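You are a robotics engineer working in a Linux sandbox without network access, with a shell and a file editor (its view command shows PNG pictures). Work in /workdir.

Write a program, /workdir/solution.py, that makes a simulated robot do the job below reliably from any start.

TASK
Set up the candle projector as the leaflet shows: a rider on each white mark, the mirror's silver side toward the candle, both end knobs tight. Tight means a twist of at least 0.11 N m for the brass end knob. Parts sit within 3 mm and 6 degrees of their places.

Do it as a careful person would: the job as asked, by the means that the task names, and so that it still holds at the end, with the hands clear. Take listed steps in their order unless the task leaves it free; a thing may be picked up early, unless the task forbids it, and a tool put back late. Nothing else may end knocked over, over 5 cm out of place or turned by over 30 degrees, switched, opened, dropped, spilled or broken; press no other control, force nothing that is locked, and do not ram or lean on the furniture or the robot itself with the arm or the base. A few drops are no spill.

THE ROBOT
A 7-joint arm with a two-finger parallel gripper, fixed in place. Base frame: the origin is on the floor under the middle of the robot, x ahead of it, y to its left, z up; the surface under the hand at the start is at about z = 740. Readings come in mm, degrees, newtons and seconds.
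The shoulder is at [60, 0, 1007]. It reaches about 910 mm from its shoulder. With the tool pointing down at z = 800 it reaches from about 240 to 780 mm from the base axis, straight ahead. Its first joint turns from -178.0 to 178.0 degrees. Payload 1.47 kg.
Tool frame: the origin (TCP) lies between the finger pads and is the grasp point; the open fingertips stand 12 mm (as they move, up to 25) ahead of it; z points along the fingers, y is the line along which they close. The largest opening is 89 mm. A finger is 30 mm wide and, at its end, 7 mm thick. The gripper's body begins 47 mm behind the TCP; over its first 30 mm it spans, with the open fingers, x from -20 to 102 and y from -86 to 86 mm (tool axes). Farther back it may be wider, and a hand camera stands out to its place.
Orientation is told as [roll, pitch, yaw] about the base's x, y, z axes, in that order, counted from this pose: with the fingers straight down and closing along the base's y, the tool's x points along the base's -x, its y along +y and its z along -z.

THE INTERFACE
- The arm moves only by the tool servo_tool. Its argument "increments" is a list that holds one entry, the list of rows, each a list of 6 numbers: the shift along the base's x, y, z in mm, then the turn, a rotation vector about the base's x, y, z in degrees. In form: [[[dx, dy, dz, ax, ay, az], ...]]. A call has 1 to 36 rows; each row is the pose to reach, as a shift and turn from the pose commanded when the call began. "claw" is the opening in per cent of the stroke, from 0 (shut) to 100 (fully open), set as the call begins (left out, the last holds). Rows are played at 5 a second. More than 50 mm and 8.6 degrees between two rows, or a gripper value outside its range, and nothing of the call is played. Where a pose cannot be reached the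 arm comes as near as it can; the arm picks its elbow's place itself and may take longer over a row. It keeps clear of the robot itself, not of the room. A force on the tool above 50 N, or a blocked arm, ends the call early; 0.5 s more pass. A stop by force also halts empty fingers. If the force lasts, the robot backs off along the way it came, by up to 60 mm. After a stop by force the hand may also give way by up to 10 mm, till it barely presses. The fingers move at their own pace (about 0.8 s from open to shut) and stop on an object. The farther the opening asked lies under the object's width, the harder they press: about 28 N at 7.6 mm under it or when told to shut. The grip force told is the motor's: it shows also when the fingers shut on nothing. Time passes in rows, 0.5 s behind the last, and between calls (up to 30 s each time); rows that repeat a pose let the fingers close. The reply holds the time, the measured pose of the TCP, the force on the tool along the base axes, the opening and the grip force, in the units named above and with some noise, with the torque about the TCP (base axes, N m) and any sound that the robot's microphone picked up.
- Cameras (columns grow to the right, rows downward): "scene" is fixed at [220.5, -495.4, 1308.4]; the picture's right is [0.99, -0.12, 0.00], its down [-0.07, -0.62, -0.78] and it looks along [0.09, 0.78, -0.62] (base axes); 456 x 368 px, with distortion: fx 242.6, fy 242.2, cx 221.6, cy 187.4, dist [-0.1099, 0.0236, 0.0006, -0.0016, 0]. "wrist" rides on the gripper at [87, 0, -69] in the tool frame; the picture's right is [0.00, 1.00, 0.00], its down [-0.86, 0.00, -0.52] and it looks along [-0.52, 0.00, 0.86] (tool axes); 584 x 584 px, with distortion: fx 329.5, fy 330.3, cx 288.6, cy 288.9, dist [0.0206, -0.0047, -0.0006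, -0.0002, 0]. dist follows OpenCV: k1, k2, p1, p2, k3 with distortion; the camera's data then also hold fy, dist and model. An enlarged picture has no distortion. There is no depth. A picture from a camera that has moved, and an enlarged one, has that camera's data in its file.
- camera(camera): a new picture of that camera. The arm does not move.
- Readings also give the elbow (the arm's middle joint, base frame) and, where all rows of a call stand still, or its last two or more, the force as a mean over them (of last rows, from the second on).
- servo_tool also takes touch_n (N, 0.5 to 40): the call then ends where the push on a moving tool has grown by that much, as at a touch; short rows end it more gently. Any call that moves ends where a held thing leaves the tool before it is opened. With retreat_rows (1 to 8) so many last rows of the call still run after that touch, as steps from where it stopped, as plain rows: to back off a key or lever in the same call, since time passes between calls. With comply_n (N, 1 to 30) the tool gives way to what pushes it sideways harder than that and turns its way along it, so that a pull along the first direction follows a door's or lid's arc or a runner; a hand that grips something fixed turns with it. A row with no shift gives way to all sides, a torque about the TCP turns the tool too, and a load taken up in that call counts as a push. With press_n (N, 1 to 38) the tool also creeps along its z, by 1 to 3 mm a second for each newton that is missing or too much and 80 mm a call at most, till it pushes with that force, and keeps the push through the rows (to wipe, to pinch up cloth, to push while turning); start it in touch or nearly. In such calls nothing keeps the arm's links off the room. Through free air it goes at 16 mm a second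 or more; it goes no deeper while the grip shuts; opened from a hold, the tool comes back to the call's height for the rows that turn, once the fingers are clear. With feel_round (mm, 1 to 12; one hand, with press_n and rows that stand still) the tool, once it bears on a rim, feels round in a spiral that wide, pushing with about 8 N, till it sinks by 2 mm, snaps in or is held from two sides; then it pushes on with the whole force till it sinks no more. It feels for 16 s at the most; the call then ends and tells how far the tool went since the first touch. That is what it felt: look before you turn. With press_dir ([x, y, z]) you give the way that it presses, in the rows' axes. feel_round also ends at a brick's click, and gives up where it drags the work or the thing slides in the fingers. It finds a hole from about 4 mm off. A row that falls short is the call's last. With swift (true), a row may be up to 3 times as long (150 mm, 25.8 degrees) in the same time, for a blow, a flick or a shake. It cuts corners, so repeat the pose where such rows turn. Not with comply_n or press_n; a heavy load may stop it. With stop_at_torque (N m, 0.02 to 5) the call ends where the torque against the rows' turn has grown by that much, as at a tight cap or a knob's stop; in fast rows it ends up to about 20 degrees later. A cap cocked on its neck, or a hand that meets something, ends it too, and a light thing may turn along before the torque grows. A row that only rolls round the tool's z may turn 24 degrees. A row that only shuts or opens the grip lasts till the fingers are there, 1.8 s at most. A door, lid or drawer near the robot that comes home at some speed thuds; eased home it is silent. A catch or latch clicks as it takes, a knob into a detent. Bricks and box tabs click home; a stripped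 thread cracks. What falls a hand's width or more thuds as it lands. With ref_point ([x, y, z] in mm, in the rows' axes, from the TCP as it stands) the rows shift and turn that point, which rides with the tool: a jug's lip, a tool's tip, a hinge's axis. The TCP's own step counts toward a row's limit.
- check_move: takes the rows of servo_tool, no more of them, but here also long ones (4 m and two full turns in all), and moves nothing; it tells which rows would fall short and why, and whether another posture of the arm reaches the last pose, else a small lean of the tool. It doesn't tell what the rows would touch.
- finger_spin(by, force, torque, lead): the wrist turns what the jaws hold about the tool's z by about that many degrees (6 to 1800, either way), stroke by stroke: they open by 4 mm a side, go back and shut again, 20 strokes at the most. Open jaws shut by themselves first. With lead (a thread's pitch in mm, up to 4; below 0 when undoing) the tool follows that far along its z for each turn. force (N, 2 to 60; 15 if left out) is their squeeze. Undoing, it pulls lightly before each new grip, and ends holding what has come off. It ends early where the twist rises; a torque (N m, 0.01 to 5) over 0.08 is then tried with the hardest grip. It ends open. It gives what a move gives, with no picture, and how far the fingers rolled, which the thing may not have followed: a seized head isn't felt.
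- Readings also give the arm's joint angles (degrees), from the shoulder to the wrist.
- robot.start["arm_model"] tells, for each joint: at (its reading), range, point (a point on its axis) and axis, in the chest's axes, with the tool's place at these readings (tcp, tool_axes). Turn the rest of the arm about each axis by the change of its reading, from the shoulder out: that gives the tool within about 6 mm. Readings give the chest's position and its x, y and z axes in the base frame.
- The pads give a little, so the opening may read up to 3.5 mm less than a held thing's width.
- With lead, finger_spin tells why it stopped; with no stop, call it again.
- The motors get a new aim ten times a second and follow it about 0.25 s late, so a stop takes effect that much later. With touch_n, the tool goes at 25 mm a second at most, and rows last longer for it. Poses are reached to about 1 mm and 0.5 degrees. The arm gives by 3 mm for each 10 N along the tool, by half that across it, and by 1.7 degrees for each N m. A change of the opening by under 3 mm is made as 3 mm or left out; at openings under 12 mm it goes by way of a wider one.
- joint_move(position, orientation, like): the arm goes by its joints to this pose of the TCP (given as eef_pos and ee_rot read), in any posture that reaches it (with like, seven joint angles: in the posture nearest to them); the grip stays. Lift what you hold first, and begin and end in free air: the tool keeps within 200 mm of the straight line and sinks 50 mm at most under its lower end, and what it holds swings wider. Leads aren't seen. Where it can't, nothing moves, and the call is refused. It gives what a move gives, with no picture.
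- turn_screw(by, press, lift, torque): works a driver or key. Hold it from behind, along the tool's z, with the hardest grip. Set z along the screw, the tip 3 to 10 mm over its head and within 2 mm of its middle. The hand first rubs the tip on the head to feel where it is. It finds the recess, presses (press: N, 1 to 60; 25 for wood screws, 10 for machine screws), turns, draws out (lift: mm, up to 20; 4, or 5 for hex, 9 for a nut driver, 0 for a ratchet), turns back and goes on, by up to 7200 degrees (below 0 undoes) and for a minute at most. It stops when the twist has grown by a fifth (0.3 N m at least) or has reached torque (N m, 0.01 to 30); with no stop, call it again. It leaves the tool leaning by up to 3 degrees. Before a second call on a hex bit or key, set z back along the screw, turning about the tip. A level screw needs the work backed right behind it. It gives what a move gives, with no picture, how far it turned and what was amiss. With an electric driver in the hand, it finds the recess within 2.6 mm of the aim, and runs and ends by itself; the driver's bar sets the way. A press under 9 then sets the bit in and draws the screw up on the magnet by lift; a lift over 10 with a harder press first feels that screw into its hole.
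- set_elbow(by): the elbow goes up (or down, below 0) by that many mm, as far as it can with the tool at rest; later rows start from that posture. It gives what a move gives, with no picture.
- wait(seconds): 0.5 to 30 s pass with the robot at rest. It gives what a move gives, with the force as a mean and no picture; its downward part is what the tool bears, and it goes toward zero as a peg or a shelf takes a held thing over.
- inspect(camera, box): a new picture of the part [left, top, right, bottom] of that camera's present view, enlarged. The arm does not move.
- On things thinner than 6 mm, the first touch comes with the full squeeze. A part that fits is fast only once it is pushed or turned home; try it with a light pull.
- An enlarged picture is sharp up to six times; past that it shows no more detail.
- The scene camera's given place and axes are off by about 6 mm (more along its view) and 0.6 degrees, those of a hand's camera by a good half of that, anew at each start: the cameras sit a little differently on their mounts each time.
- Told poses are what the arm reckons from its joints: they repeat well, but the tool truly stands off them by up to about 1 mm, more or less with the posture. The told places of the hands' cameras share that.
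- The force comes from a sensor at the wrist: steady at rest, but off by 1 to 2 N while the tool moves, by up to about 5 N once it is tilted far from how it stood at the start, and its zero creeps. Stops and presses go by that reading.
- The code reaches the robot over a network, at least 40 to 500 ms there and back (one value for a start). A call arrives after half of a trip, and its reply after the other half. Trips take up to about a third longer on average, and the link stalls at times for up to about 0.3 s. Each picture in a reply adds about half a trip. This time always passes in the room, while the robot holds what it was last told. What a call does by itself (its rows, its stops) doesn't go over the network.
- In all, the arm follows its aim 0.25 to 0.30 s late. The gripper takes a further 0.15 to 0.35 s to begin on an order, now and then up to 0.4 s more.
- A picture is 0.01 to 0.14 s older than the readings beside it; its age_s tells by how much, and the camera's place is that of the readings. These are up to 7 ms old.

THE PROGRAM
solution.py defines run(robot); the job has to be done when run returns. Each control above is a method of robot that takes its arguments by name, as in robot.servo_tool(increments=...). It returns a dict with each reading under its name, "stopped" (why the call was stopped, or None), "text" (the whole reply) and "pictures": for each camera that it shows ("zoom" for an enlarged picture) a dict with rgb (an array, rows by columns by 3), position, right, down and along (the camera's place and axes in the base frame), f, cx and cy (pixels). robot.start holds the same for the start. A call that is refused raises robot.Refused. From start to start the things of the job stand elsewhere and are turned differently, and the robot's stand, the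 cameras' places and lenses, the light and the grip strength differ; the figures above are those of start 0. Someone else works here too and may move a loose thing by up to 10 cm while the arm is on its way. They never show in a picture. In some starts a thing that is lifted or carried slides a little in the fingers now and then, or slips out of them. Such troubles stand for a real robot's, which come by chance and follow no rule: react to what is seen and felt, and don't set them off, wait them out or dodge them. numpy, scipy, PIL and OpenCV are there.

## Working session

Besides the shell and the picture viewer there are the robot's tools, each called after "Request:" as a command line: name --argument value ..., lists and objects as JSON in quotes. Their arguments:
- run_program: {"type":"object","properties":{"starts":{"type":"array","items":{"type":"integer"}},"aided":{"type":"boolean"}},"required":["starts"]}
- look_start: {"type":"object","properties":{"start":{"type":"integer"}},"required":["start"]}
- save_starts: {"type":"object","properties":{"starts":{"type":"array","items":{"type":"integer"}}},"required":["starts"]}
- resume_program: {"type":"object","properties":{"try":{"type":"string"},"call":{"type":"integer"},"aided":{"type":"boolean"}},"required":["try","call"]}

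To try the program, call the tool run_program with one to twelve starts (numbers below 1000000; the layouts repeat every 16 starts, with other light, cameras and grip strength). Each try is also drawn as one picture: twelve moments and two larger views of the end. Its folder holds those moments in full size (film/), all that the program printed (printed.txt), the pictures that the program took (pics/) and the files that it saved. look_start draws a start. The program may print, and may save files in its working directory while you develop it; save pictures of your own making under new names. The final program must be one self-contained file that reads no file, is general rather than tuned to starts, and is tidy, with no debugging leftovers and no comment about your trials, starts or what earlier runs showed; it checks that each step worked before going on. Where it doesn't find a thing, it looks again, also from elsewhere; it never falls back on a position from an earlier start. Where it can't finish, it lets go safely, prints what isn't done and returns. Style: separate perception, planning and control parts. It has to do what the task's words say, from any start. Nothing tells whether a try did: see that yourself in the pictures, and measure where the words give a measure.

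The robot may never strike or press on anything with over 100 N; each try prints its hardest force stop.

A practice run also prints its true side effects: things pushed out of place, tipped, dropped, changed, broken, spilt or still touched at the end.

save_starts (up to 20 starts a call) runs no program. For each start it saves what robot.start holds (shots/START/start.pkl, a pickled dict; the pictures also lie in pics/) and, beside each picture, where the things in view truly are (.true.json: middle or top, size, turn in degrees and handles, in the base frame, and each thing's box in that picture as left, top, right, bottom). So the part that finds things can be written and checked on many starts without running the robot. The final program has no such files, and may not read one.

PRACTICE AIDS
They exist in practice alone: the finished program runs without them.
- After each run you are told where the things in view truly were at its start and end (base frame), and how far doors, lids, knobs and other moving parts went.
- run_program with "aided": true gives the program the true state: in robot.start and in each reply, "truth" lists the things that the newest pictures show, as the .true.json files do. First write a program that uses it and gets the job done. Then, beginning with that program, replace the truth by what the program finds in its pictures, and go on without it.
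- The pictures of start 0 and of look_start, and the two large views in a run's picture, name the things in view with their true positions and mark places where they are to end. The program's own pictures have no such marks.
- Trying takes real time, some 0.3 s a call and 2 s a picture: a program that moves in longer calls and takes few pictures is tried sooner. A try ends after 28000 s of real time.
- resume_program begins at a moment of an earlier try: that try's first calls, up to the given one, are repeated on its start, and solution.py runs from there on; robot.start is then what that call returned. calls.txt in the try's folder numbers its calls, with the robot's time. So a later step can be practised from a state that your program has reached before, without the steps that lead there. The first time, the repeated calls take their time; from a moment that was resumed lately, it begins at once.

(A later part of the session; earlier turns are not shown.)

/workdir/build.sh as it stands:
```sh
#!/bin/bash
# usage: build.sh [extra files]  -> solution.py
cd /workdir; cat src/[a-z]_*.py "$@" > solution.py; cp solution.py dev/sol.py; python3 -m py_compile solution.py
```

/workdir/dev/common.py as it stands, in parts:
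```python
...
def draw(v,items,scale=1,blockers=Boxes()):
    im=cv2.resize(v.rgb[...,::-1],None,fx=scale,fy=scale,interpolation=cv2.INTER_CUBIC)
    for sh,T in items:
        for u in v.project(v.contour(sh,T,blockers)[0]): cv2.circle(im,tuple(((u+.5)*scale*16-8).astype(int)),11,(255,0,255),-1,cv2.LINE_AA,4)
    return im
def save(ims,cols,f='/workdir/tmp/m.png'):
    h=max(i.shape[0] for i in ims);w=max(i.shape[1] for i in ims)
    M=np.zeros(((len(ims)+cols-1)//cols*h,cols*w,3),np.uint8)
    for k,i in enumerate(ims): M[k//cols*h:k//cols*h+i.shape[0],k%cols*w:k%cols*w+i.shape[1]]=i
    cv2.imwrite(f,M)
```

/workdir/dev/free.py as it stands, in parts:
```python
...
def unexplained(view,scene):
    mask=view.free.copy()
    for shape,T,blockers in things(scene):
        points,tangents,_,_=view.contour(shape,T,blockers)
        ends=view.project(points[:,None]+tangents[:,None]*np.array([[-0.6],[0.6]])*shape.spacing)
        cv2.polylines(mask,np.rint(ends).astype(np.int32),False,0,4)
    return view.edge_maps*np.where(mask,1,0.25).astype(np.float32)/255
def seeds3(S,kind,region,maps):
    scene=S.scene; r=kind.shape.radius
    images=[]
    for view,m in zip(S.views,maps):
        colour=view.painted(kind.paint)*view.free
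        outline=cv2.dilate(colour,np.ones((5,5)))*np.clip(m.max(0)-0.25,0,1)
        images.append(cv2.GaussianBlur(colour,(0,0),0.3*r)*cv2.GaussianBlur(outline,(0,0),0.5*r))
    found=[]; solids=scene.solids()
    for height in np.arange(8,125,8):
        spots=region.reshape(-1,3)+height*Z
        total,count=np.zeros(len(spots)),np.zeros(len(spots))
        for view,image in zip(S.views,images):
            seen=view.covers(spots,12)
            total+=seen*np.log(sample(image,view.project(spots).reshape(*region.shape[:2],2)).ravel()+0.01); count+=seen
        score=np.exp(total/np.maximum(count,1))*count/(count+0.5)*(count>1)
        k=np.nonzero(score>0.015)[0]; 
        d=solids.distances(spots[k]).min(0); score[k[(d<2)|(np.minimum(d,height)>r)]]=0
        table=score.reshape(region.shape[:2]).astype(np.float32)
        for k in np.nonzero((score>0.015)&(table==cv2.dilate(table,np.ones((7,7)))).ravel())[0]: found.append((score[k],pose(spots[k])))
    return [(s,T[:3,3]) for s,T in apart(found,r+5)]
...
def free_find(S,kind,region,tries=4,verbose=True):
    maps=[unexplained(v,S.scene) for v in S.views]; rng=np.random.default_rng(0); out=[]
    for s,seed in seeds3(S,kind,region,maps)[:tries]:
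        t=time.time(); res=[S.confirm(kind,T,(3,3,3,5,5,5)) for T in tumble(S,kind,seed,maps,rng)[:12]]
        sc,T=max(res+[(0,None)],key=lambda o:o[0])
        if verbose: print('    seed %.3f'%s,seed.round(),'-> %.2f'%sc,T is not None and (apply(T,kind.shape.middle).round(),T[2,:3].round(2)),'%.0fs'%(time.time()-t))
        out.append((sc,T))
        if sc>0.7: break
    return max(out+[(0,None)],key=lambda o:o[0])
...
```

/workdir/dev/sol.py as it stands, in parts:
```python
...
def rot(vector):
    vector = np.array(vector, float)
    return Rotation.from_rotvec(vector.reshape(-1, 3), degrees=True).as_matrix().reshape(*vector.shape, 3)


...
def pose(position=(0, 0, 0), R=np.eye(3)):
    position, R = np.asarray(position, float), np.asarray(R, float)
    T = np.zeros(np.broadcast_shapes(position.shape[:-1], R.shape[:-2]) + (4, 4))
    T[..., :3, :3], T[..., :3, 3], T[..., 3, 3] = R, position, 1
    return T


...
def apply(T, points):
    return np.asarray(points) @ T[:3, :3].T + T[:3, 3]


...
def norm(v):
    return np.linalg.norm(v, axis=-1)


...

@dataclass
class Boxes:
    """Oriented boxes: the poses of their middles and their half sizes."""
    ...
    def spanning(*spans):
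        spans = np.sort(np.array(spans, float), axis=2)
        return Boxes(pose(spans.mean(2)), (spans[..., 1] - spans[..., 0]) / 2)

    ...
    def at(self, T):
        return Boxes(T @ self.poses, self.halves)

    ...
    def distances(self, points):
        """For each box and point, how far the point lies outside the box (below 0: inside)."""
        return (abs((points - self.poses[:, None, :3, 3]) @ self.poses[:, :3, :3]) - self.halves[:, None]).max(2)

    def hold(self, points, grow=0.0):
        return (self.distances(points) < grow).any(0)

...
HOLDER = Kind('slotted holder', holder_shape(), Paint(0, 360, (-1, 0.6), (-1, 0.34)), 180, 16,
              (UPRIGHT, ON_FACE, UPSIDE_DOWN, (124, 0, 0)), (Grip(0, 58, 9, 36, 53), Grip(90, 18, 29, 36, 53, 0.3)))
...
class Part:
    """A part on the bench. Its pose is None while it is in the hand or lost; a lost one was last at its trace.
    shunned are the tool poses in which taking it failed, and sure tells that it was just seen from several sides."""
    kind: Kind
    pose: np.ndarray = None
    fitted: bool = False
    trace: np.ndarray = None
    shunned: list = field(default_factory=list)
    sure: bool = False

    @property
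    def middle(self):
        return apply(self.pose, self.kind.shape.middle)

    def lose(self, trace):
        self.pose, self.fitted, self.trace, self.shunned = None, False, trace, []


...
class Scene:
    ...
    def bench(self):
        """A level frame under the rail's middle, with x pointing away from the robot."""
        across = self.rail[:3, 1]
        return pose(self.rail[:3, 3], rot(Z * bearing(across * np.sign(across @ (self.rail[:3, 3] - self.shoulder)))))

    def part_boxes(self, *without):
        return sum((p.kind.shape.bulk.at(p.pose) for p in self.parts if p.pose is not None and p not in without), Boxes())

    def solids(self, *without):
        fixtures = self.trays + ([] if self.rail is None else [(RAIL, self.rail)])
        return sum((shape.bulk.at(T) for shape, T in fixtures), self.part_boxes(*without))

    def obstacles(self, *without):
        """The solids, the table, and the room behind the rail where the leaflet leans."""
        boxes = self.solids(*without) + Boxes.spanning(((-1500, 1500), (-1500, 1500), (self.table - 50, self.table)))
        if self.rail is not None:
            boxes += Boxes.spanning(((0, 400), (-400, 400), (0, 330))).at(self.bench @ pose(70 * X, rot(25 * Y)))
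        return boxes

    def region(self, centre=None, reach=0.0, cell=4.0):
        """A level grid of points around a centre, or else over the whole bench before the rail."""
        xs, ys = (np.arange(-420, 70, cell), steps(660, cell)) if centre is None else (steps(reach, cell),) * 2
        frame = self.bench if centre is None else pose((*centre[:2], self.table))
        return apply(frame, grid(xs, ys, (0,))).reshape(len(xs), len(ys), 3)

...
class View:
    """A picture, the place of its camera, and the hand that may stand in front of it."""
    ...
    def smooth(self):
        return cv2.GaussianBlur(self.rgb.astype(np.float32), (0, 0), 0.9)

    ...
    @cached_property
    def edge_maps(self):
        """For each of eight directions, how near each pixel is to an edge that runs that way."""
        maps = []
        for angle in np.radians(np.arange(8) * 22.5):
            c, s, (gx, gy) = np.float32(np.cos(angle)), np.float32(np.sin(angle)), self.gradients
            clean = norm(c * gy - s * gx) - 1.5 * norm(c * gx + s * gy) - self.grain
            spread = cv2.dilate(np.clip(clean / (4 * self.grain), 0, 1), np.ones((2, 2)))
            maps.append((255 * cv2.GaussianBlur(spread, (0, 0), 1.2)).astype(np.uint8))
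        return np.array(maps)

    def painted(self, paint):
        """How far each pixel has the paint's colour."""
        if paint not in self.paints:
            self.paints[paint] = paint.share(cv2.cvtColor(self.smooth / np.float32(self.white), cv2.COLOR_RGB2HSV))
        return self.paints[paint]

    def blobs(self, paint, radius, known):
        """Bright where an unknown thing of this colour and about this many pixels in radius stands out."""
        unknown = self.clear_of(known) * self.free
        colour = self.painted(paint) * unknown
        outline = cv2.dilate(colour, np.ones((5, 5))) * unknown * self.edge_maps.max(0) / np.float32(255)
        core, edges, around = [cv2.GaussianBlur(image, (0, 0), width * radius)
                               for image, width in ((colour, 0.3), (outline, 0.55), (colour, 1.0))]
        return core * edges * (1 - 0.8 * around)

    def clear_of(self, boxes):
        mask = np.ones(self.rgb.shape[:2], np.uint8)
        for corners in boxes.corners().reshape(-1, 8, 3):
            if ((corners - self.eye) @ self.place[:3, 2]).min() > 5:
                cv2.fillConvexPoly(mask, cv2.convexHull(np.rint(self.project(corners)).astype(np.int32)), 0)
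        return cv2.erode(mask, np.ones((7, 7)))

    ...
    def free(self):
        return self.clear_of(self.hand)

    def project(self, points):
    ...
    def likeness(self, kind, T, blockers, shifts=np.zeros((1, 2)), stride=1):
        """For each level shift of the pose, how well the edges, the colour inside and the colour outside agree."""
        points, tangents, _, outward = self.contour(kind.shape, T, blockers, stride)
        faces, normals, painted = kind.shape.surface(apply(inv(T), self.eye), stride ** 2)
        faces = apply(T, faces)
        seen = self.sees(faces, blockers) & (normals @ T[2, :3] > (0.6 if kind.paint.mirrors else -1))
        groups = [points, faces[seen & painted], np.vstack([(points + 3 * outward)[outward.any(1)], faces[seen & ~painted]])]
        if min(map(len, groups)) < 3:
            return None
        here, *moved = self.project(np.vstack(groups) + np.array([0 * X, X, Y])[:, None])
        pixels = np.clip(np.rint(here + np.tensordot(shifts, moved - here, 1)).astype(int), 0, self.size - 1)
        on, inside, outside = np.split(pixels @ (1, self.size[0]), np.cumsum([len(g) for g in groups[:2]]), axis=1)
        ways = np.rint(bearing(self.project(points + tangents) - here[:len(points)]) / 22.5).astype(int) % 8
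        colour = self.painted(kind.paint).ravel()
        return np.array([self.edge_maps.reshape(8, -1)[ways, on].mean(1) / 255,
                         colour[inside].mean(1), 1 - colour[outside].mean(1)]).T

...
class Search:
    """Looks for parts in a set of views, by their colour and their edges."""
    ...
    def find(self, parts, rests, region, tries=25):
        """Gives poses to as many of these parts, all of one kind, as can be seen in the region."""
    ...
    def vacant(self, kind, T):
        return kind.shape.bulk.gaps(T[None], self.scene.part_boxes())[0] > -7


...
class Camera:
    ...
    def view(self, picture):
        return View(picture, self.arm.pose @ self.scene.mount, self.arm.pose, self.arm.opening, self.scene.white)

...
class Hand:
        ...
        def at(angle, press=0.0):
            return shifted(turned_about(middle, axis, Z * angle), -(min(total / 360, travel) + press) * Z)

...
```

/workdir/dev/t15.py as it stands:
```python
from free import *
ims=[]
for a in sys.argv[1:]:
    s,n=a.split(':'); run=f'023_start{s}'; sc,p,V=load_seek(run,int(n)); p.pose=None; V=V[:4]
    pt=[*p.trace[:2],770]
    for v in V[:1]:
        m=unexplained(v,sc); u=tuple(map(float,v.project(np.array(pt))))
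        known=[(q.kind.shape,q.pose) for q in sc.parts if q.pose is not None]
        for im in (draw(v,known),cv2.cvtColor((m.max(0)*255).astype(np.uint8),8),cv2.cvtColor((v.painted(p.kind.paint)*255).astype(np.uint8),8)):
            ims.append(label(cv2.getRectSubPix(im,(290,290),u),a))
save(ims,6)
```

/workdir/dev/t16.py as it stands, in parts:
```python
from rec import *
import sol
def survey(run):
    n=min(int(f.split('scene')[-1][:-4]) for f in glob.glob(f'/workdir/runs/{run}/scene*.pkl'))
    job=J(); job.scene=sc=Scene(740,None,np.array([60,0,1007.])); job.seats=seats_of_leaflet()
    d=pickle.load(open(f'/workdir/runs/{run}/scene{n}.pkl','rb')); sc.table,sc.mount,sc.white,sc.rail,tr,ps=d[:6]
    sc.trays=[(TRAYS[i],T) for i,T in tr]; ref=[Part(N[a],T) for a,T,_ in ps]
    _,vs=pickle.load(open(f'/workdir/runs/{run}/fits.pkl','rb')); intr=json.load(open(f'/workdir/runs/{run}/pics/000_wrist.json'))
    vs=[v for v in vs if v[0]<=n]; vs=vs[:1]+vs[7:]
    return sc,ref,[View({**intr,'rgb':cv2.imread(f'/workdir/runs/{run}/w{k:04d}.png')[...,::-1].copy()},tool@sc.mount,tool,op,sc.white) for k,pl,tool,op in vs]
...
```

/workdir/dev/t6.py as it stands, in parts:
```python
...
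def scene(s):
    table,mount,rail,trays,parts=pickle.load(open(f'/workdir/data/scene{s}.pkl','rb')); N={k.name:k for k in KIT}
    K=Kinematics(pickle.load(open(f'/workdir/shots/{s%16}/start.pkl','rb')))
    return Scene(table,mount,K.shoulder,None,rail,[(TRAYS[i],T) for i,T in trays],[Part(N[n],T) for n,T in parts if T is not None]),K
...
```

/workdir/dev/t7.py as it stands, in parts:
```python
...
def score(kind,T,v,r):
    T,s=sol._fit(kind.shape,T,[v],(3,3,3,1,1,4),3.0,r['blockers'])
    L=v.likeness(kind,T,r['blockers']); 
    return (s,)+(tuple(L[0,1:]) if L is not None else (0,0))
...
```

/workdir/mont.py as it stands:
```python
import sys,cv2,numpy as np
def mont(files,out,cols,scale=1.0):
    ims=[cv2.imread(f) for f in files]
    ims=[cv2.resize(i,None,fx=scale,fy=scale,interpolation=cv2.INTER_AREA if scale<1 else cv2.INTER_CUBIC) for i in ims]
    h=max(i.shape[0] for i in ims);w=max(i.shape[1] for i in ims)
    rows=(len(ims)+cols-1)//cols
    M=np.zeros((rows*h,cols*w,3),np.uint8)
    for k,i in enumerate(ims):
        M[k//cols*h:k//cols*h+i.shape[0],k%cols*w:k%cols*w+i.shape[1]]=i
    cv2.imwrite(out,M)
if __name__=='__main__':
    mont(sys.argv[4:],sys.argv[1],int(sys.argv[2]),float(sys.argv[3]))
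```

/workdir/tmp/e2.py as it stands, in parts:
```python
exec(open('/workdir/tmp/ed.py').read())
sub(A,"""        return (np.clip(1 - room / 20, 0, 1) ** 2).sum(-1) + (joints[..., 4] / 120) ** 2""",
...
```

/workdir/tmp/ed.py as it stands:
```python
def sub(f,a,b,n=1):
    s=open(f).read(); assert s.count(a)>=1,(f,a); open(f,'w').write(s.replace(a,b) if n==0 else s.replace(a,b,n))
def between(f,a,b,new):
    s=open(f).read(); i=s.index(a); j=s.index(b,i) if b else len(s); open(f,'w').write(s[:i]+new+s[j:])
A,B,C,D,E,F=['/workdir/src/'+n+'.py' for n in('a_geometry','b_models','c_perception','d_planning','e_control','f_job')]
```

```bash
cd /workdir/dev && export OMP_NUM_THREADS=1 OPENBLAS_NUM_THREADS=1 && cat > em.py <<'E'
from rec import *
import sol
P=[float(x) for x in os.environ.get('EM','2.5,0.9,2,0.5').split(',')]
def edge_maps(self):
    maps=[]
    for angle in np.radians(np.arange(8)*22.5):
        c,s,(gx,gy)=np.float32(np.cos(angle)),np.float32(np.sin(angle)),self.gradients
        across=norm(c*gy-s*gx); clean=across-1.5*norm(c*gx+s*gy)-self.grain
        sharp=np.minimum(clean,2*(across-P[1]*cv2.GaussianBlur(across,(0,0),P[0])))
        spread=cv2.dilate(np.clip(sharp/(P[2]*self.grain+P[3]),0,1),np.ones((3,3)))
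        maps.append((255*cv2.GaussianBlur(spread,(0,0),1.0)).astype(np.uint8))
    return np.array(maps)
cp=cached_property(edge_maps); cp.__set_name__(View,'edge_maps'); View.edge_maps=cp
E
sed -i 's/^import sol$/import sol\nif "EM" in os.environ: import em/' t16.py; sed -i 's/^from rec import \*$/from rec import *\nif "EM" in os.environ: import em/' free.py
export EM=2.5,1.0,2,2;  (python3 t16.py 024_start26 024_start27 024_start29 023_start10 023_start11 & python3 t16.py 024_start14 024_start15 024_start22 023_start12 023_start13; wait); python3 t15.py 11:226 10:298 10:1239 13:1285
```

```text
start26 g1.6 slo 0.76 mir 0.86 gre 0.83 red 0.83 arr 0.81 can 0.74 end 0.83 can 0.79 rid 0.77/0.21 whi 0.89 29s
start14 g1.6 slo 0.65! mir 0.83 gre 0.78 red 0.77/0.24 arr 0.75/0.47 can 0.65 end 0.79 can 0.67 rid 0.73 whi 0.83 30s
start27 g0.9 slo 0.63 mir 0.87 gre 0.86 red 0.80 arr 0.86 can 0.81 end 0.88 can 0.75 rid 0.78/0.24 whi 0.91 30s
start15 g1.0 slo 0.77/0.29 mir 0.83 gre 0.81 red 0.86 arr 0.84 can 0.78 end 0.85 can 0.64 rid 0.74/0.26 whi 0.90/0.23 31s
start29 g1.3 slo 0.76 mir 0.86 gre 0.86 red 0.82 arr 0.80/0.50 can 0.78 end 0.84 can 0.68 rid 0.73/0.24 whi 0.85/0.53 29s
start22 g0.9 slo 0.80 mir 0.87 gre 0.86 red 0.85 arr 0.88 can 0.82 end 0.90 can 0.81 rid 0.80/0.18 whi 0.91/0.20 31s
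start10 g1.0 slo 0.78 mir 0.83 gre 0.83 red 0.86 arr 0.86 can 0.74 end 0.88 can 0.80 rid 0.78/0.33 whi 0.90/0.48! 27s
start12 g1.2 slo 0.77 mir 0.87 gre 0.84 red 0.83 arr 0.86 can 0.81 end 0.86 can 0.70 rid 0.76/0.27 whi 0.89/0.28 29s
start13 g1.2 slo 0.82 mir 0.88 gre 0.86 red 0.83 arr 0.82 can 0.82 end 0.90 can 0.70 rid 0.79/0.24 whi 0.90 28s
start11 g1.4 slo 0.56/0.29 mir 0.86 gre 0.82 red 0.81 arr 0.76 can 0.76 end 0.84 can 0.66 rid 0.76 whi 0.90/0.18 36s
```

View /workdir/tmp/m.png

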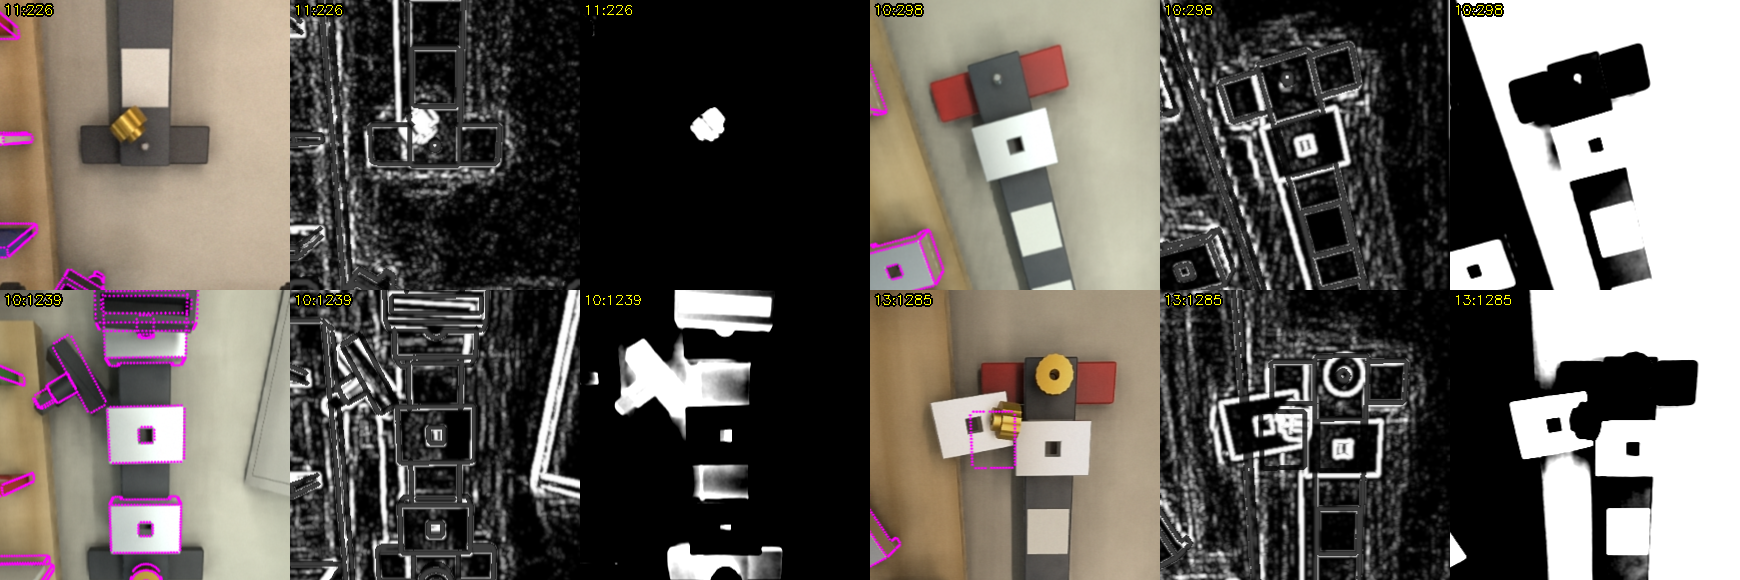

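```bash
cd /workdir && export OMP_NUM_THREADS=1 OPENBLAS_NUM_THREADS=1 && cat > tmp/e3.py <<'E'
exec(open('/workdir/tmp/ed.py').read())
between(C,'''        """For each of eight directions''','    def painted(','''        """For each of eight directions, how near each pixel is to a sharp edge that runs that way."""
        maps = []
        for angle in np.radians(np.arange(8) * 22.5):
            c, s, (gx, gy) = np.float32(np.cos(angle)), np.float32(np.sin(angle)), self.gradients
            rise = norm(c * gy - s * gx)
            clean = np.minimum(rise - 1.5 * norm(c * gx + s * gy) - self.grain, 2 * (rise - blurred(rise, 2.5)))
            maps.append(blurred(cv2.dilate(np.clip(clean / (2 * self.grain + 2), 0, 1), np.ones((3, 3))), 1.0))
        return np.array(maps, np.float16)

''')
sub(C,'''@dataclass
class Match:''','''def blurred(image, width):
    return cv2.GaussianBlur(image.astype(np.float32), (0, 0), width)


@dataclass
class Match:''')
sub(C,"cv2.GaussianBlur(self.rgb.astype(np.float32), (0, 0), 0.9)","blurred(self.rgb, 0.9)")
sub(C,"self.edge_maps.max(0) / np.float32(255)","self.edge_maps.max(0)")
sub(C,"""[cv2.GaussianBlur(image, (0, 0), width * radius)
                               for image, width in ((colour, 0.3), (outline, 0.55), (colour, 1.0))]""","blurred(colour, 0.3 * radius), blurred(outline, 0.55 * radius), blurred(colour, radius)")
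sub(C,"[ways, on].mean(1) / 255,","[ways, on].mean(1, dtype=float),")
sub(C,"np.array(maps, np.float16)","np.array(maps)")
sub(C,".mean(1, dtype=float),",".mean(1),")
sub(B,'''            boxes += Boxes.spanning(((0, 400), (-400, 400), (0, 330))).at(self.bench @ pose(70 * X, rot(25 * Y)))
        return boxes
''','''            boxes += self.backdrop
        return boxes
''')
sub(B,'''    def part_boxes(self''','''    @property
    def backdrop(self):
        """The room behind the rail where the leaflet leans."""
        return Boxes.spanning(((0, 400), (-400, 400), (0, 330))).at(self.bench @ pose(70 * X, rot(25 * Y)))

    def part_boxes(self''')
E
python3 tmp/e3.py; ./build.sh tmp/dbg.py; unset EM; cd dev; cat > t17.py <<'E'
from t16 import *
sc,ref,V=survey('024_start14'); S=Search(sc,V); ps=[Part(HOLDER) for _ in range(5)]; sc.parts+=ps; S.find(ps,HOLDER.rests[:2],sc.region())
for p in ps: print(p.middle,p.pose[2,:3],min(norm(p.middle-q.middle) for q in ref))
print([q.middle for q in ref[:5]])
ims=[]
for s in (26,27,14,15,22,29):
    sc,ref,V=survey(f'024_start{s}'); v=V[0]
    im=draw(v,[]); B=sc.bench
    for x in (70,100,130,160): cv2.polylines(im,[v.project(apply(B,[(x,-300,0),(x,300,0)])).astype(int)],False,(255,0,255),1)
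    ims.append(im)
save(ims,3)
E
python3 t17.py
```

```text
[401.77 223.09 767.21] [-0. -0.  1.] 3.3390063053865267
[211.57 356.92 750.05] [-1. -0.  0.] 1.530555893832145e-13
[429.58 151.06 768.17] [0. 0. 1.] 1.0247593068766006e-13
[329.84 299.25 767.65] [-0.  0.  1.] 3.639754730461873e-13
[481.2  143.46 767.72] [ 0. -0.  1.] 0.012740158359344394
[array([211.57, 356.92, 750.05]), array([405.02, 222.33, 767.27]), array([429.58, 151.06, 768.17]), array([329.84, 299.25, 767.65]), array([481.19, 143.46, 767.72])]
```

View /workdir/tmp/m.png

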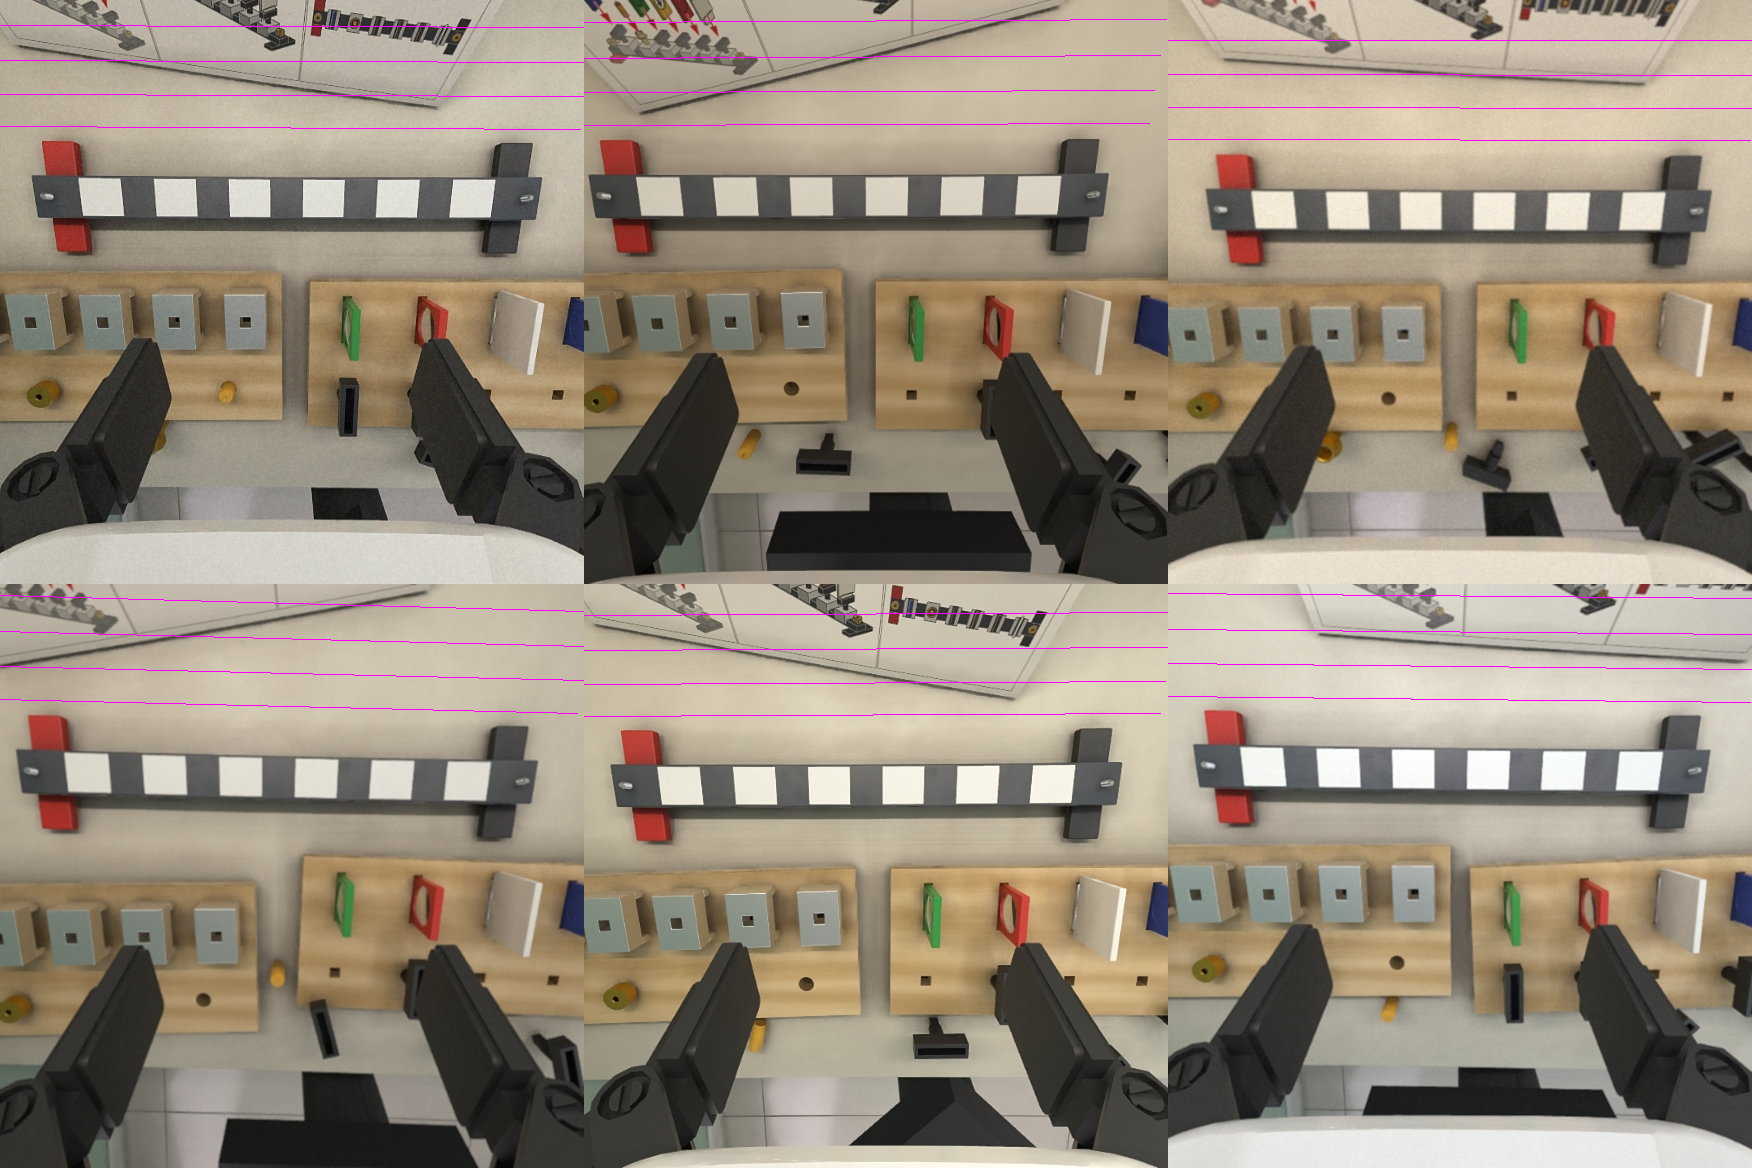

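```bash
cd /workdir/dev && export OMP_NUM_THREADS=1 OPENBLAS_NUM_THREADS=1 && python3 - <<'E'
exec(open('/workdir/tmp/ed.py').read())
f='free.py'
sub(f,"mask=view.free.copy()","mask=view.free*view.clear_of(Boxes.spanning(((0,100),(-400,400),(0,120))).at(scene.bench@pose(75*X,rot(25*Y))))")
sub(f,".astype(np.float32)/255",".astype(np.float32)")
sub(f,"cv2.polylines(mask,np.rint(ends).astype(np.int32),False,0,4)","cv2.polylines(mask,np.rint(ends).astype(np.int32),False,0,5)")
sub(f,"d=solids.distances(spots[k]).min(0); score[k[(d<2)|(np.minimum(d,height)>r)]]=0","d=solids.distances(spots[k]).min(0); score[k[(d<2)|(np.minimum(d,height)>0.7*r+4)|scene.backdrop.hold(spots[k])]]=0")
sub(f,"        sc,T=max(res+[(0,None)],key=lambda o:o[0])","        res=[r for r in res if S.vacant(kind,r[1])]; sc,T=max(res+[(0,None)],key=lambda o:o[0])")
sub(f,"if sc>0.7: break","if sc>0.75: break")
E
run2(){ (OUT=/workdir/tmp/m1.png python3 free.py $1 > ../tmp/o1.txt 2>&1 &  OUT=/workdir/tmp/m2.png python3 free.py $2 > ../tmp/o2.txt 2>&1; wait); cat ../tmp/o1.txt ../tmp/o2.txt | sed -E 's/array//g; s/ +/ /g'; python3 ../mont.py ../tmp/m.png 1 1 ../tmp/m1.png ../tmp/m2.png; }; declare -f run2 > run2.sh
run2 "10:298 10:1239 10:1311 11:226 11:456 11:716 11:915 12:653" "12:858 12:945 13:139 13:1147 13:1192 13:1539 13:1665 13:1800"
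```

```text
10:298 rider [269. 733. 815.] 
 seed 0.114 [245. 689. 748.] -> 0.21 (([231., 699., 756.]), ([-0.98, 0.03, 0.2 ])) 5s
 seed 0.100 [285. 753. 772.] -> 0.81 (([270., 734., 777.]), ([0. , 0.01, 1. ])) 5s
10:1239 slotted holder [473. 529. 845.] 
 seed 0.091 [405. 517. 764.] -> 0.45 (([403., 508., 765.]), ([-1. , -0.03, 0.04])) 7s
 seed 0.086 [413. 517. 812.] -> 0.27 (([411., 512., 785.]), ([ 0.52, -0.16, -0.84])) 6s
 seed 0.049 [417. 521. 860.] -> 0.24 (([416., 526., 842.]), ([-0.11, -0.12, -0.99])) 6s
 seed 0.046 [421. 577. 836.] -> 0.17 (([403., 600., 842.]), ([-0.37, -0.88, -0.3 ])) 6s
10:1311 slotted holder [473. 531. 845.] 
 seed 0.134 [509. 519. 788.] -> 0.67 (([504., 524., 798.]), ([-0.67, 0.02, -0.74])) 7s
 seed 0.090 [405. 519. 764.] -> 0.45 (([402., 509., 761.]), ([-0.99, 0.06, 0.1 ])) 7s
 seed 0.085 [413. 519. 812.] -> 0.29 (([405., 526., 790.]), ([ 0.03, -0.28, -0.96])) 7s
 seed 0.047 [421. 523. 860.] -> 0.23 (([417., 527., 842.]), ([-0.14, -0.08, -0.99])) 5s
11:226 end knob [ 608. -132. 819.] 
 seed 0.460 [ 600. -116. 781.] -> 0.46 (([ 594., -116., 788.]), ([-0.81, 0.54, -0.23])) 5s
 seed 0.415 [ 600. -112. 749.] -> 0.11 (([ 598., -112., 747.]), ([-0.16, -0.99, -0.01])) 4s
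 seed 0.083 [ 584. -120. 765.] -> 0.48 (([ 594., -116., 785.]), ([-0.92, 0.35, -0.16])) 5s
 seed 0.063 [ 448. -192. 829.] -> 0.04 (([ 445., -195., 815.]), ([-0.81, -0.04, -0.58])) 3s
11:456 rider [561. 208. 842.] level 0.76
 seed 0.140 [557. 204. 749.] -> 0.76 (([540., 213., 767.]), ([-0.02, 0.49, 0.87])) 4s
11:716 rider [542. 157. 854.] level 0.45
 seed 0.158 [554. 109. 805.] -> 0.69 (([552., 125., 792.]), ([-0.97, -0.26, -0.03])) 4s
 seed 0.158 [558. 97. 749.] -> 0.82 (([556., 129., 758.]), ([-0.99, -0.06, 0.13])) 4s
11:915 slotted holder [606. -19. 873.] level 0.46
 seed 0.160 [650. -87. 757.] -> 0.36 (([653., -84., 756.]), ([ 0.04, -0.93, 0.36])) 5s
 seed 0.157 [642. -75. 805.] -> 0.27 (([648., -76., 786.]), ([ 0.47, 0.01, -0.88])) 4s
 seed 0.045 [ 582. -111. 781.] -> 0.21 (([ 576., -103., 789.]), ([ 0.36, -0.85, 0.39])) 5s
 seed 0.039 [594. 65. 837.] -> 0.25 (([606., 65., 845.]), ([ 0.54, -0.7 , 0.47])) 5s
12:653 rider [639. 154. 848.] level 0.52
 seed 0.213 [595. 190. 772.] -> 0.64 (([577., 195., 767.]), ([ 0.61, 0.12, -0.78])) 5s
 seed 0.213 [603. 182. 820.] -> 0.57 (([588., 184., 804.]), ([ 0.01, -0.99, 0.15])) 5s
 seed 0.071 [615. 314. 796.] -> 0.34 (([614., 301., 815.]), ([ 0.98, -0.18, 0.09])) 4s
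 seed 0.061 [611. 10. 748.] -> 0.28 (([605., 30., 758.]), ([ 0.06, 0.23, -0.97])) 4s
12:858 slotted holder [658. 163. 844.] 
 seed 0.107 [650. 127. 788.] -> 0.35 (([657., 131., 802.]), ([ 0.01, 0.01, -1. ])) 7s
 seed 0.038 [658. 247. 796.] -> 0.10 (([656., 247., 802.]), ([-0.97, -0.05, 0.24])) 6s
 seed 0.038 [654. 231. 844.] -> 0.18 (([649., 222., 853.]), ([ 0.24, 0.02, -0.97])) 6s
 seed 0.037 [658. 259. 748.] -> 0.39 (([652., 268., 745.]), ([0.98, 0.12, 0.13])) 6s
12:945 slotted holder [504. 76. 872.] 
 seed 0.116 [540. 68. 772.] -> 0.77 (([525., 68., 782.]), ([ 0. , -0.82, 0.57])) 6s
13:139 end knob [504. 341. 834.] 
 seed 0.186 [404. 249. 804.] -> 0.56 (([411., 255., 809.]), ([ 0.21, -0.64, -0.74])) 5s
 seed 0.186 [392. 237. 780.] -> 0.00 False 5s
 seed 0.172 [480. 341. 772.] -> 0.00 (([490., 341., 770.]), ([ 0.05, -0.16, 0.99])) 5s
 seed 0.169 [484. 341. 804.] -> 0.98 (([491., 344., 803.]), ([-0.2 , -0.04, 0.98])) 5s
13:1147 rider [609. 277. 815.] 
 seed 0.130 [585. 269. 796.] -> 0.80 (([608., 276., 777.]), ([0.01, 0.07, 1. ])) 5s
13:1192 rider [609. 277. 815.] level 0.39
 seed 0.130 [573. 269. 788.] -> 0.44 (([564., 267., 782.]), ([ 0.83, -0.55, 0.11])) 4s
 seed 0.103 [641. 285. 748.] -> 0.31 (([645., 275., 765.]), ([-0.97, 0.02, 0.22])) 4s
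 seed 0.102 [633. 281. 796.] -> 0.79 (([609., 276., 775.]), ([ 0.04, -0.03, 1. ])) 4s
13:1539 rider [561. 133. 845.] level 0.62
 seed 0.251 [561. 225. 748.] -> 0.80 (([562., 200., 758.]), ([ 0.02, 0.2 , -0.98])) 5s
13:1665 rider [553. 171. 855.] level 0.71
 seed 0.291 [557. 59. 748.] -> 0.73 (([560., 82., 753.]), ([-0.01, -0.01, -1. ])) 5s
 seed 0.290 [553. 79. 804.] -> 0.80 (([558., 93., 786.]), ([ 0.14, -0.99, 0.01])) 5s
13:1800 green condenser [488. 46. 880.] level 0.99
 seed 0.058 [484. 46. 796.] -> 0.99 (([489., 45., 796.]), ([-0. , -0.01, 1. ])) 3s
```

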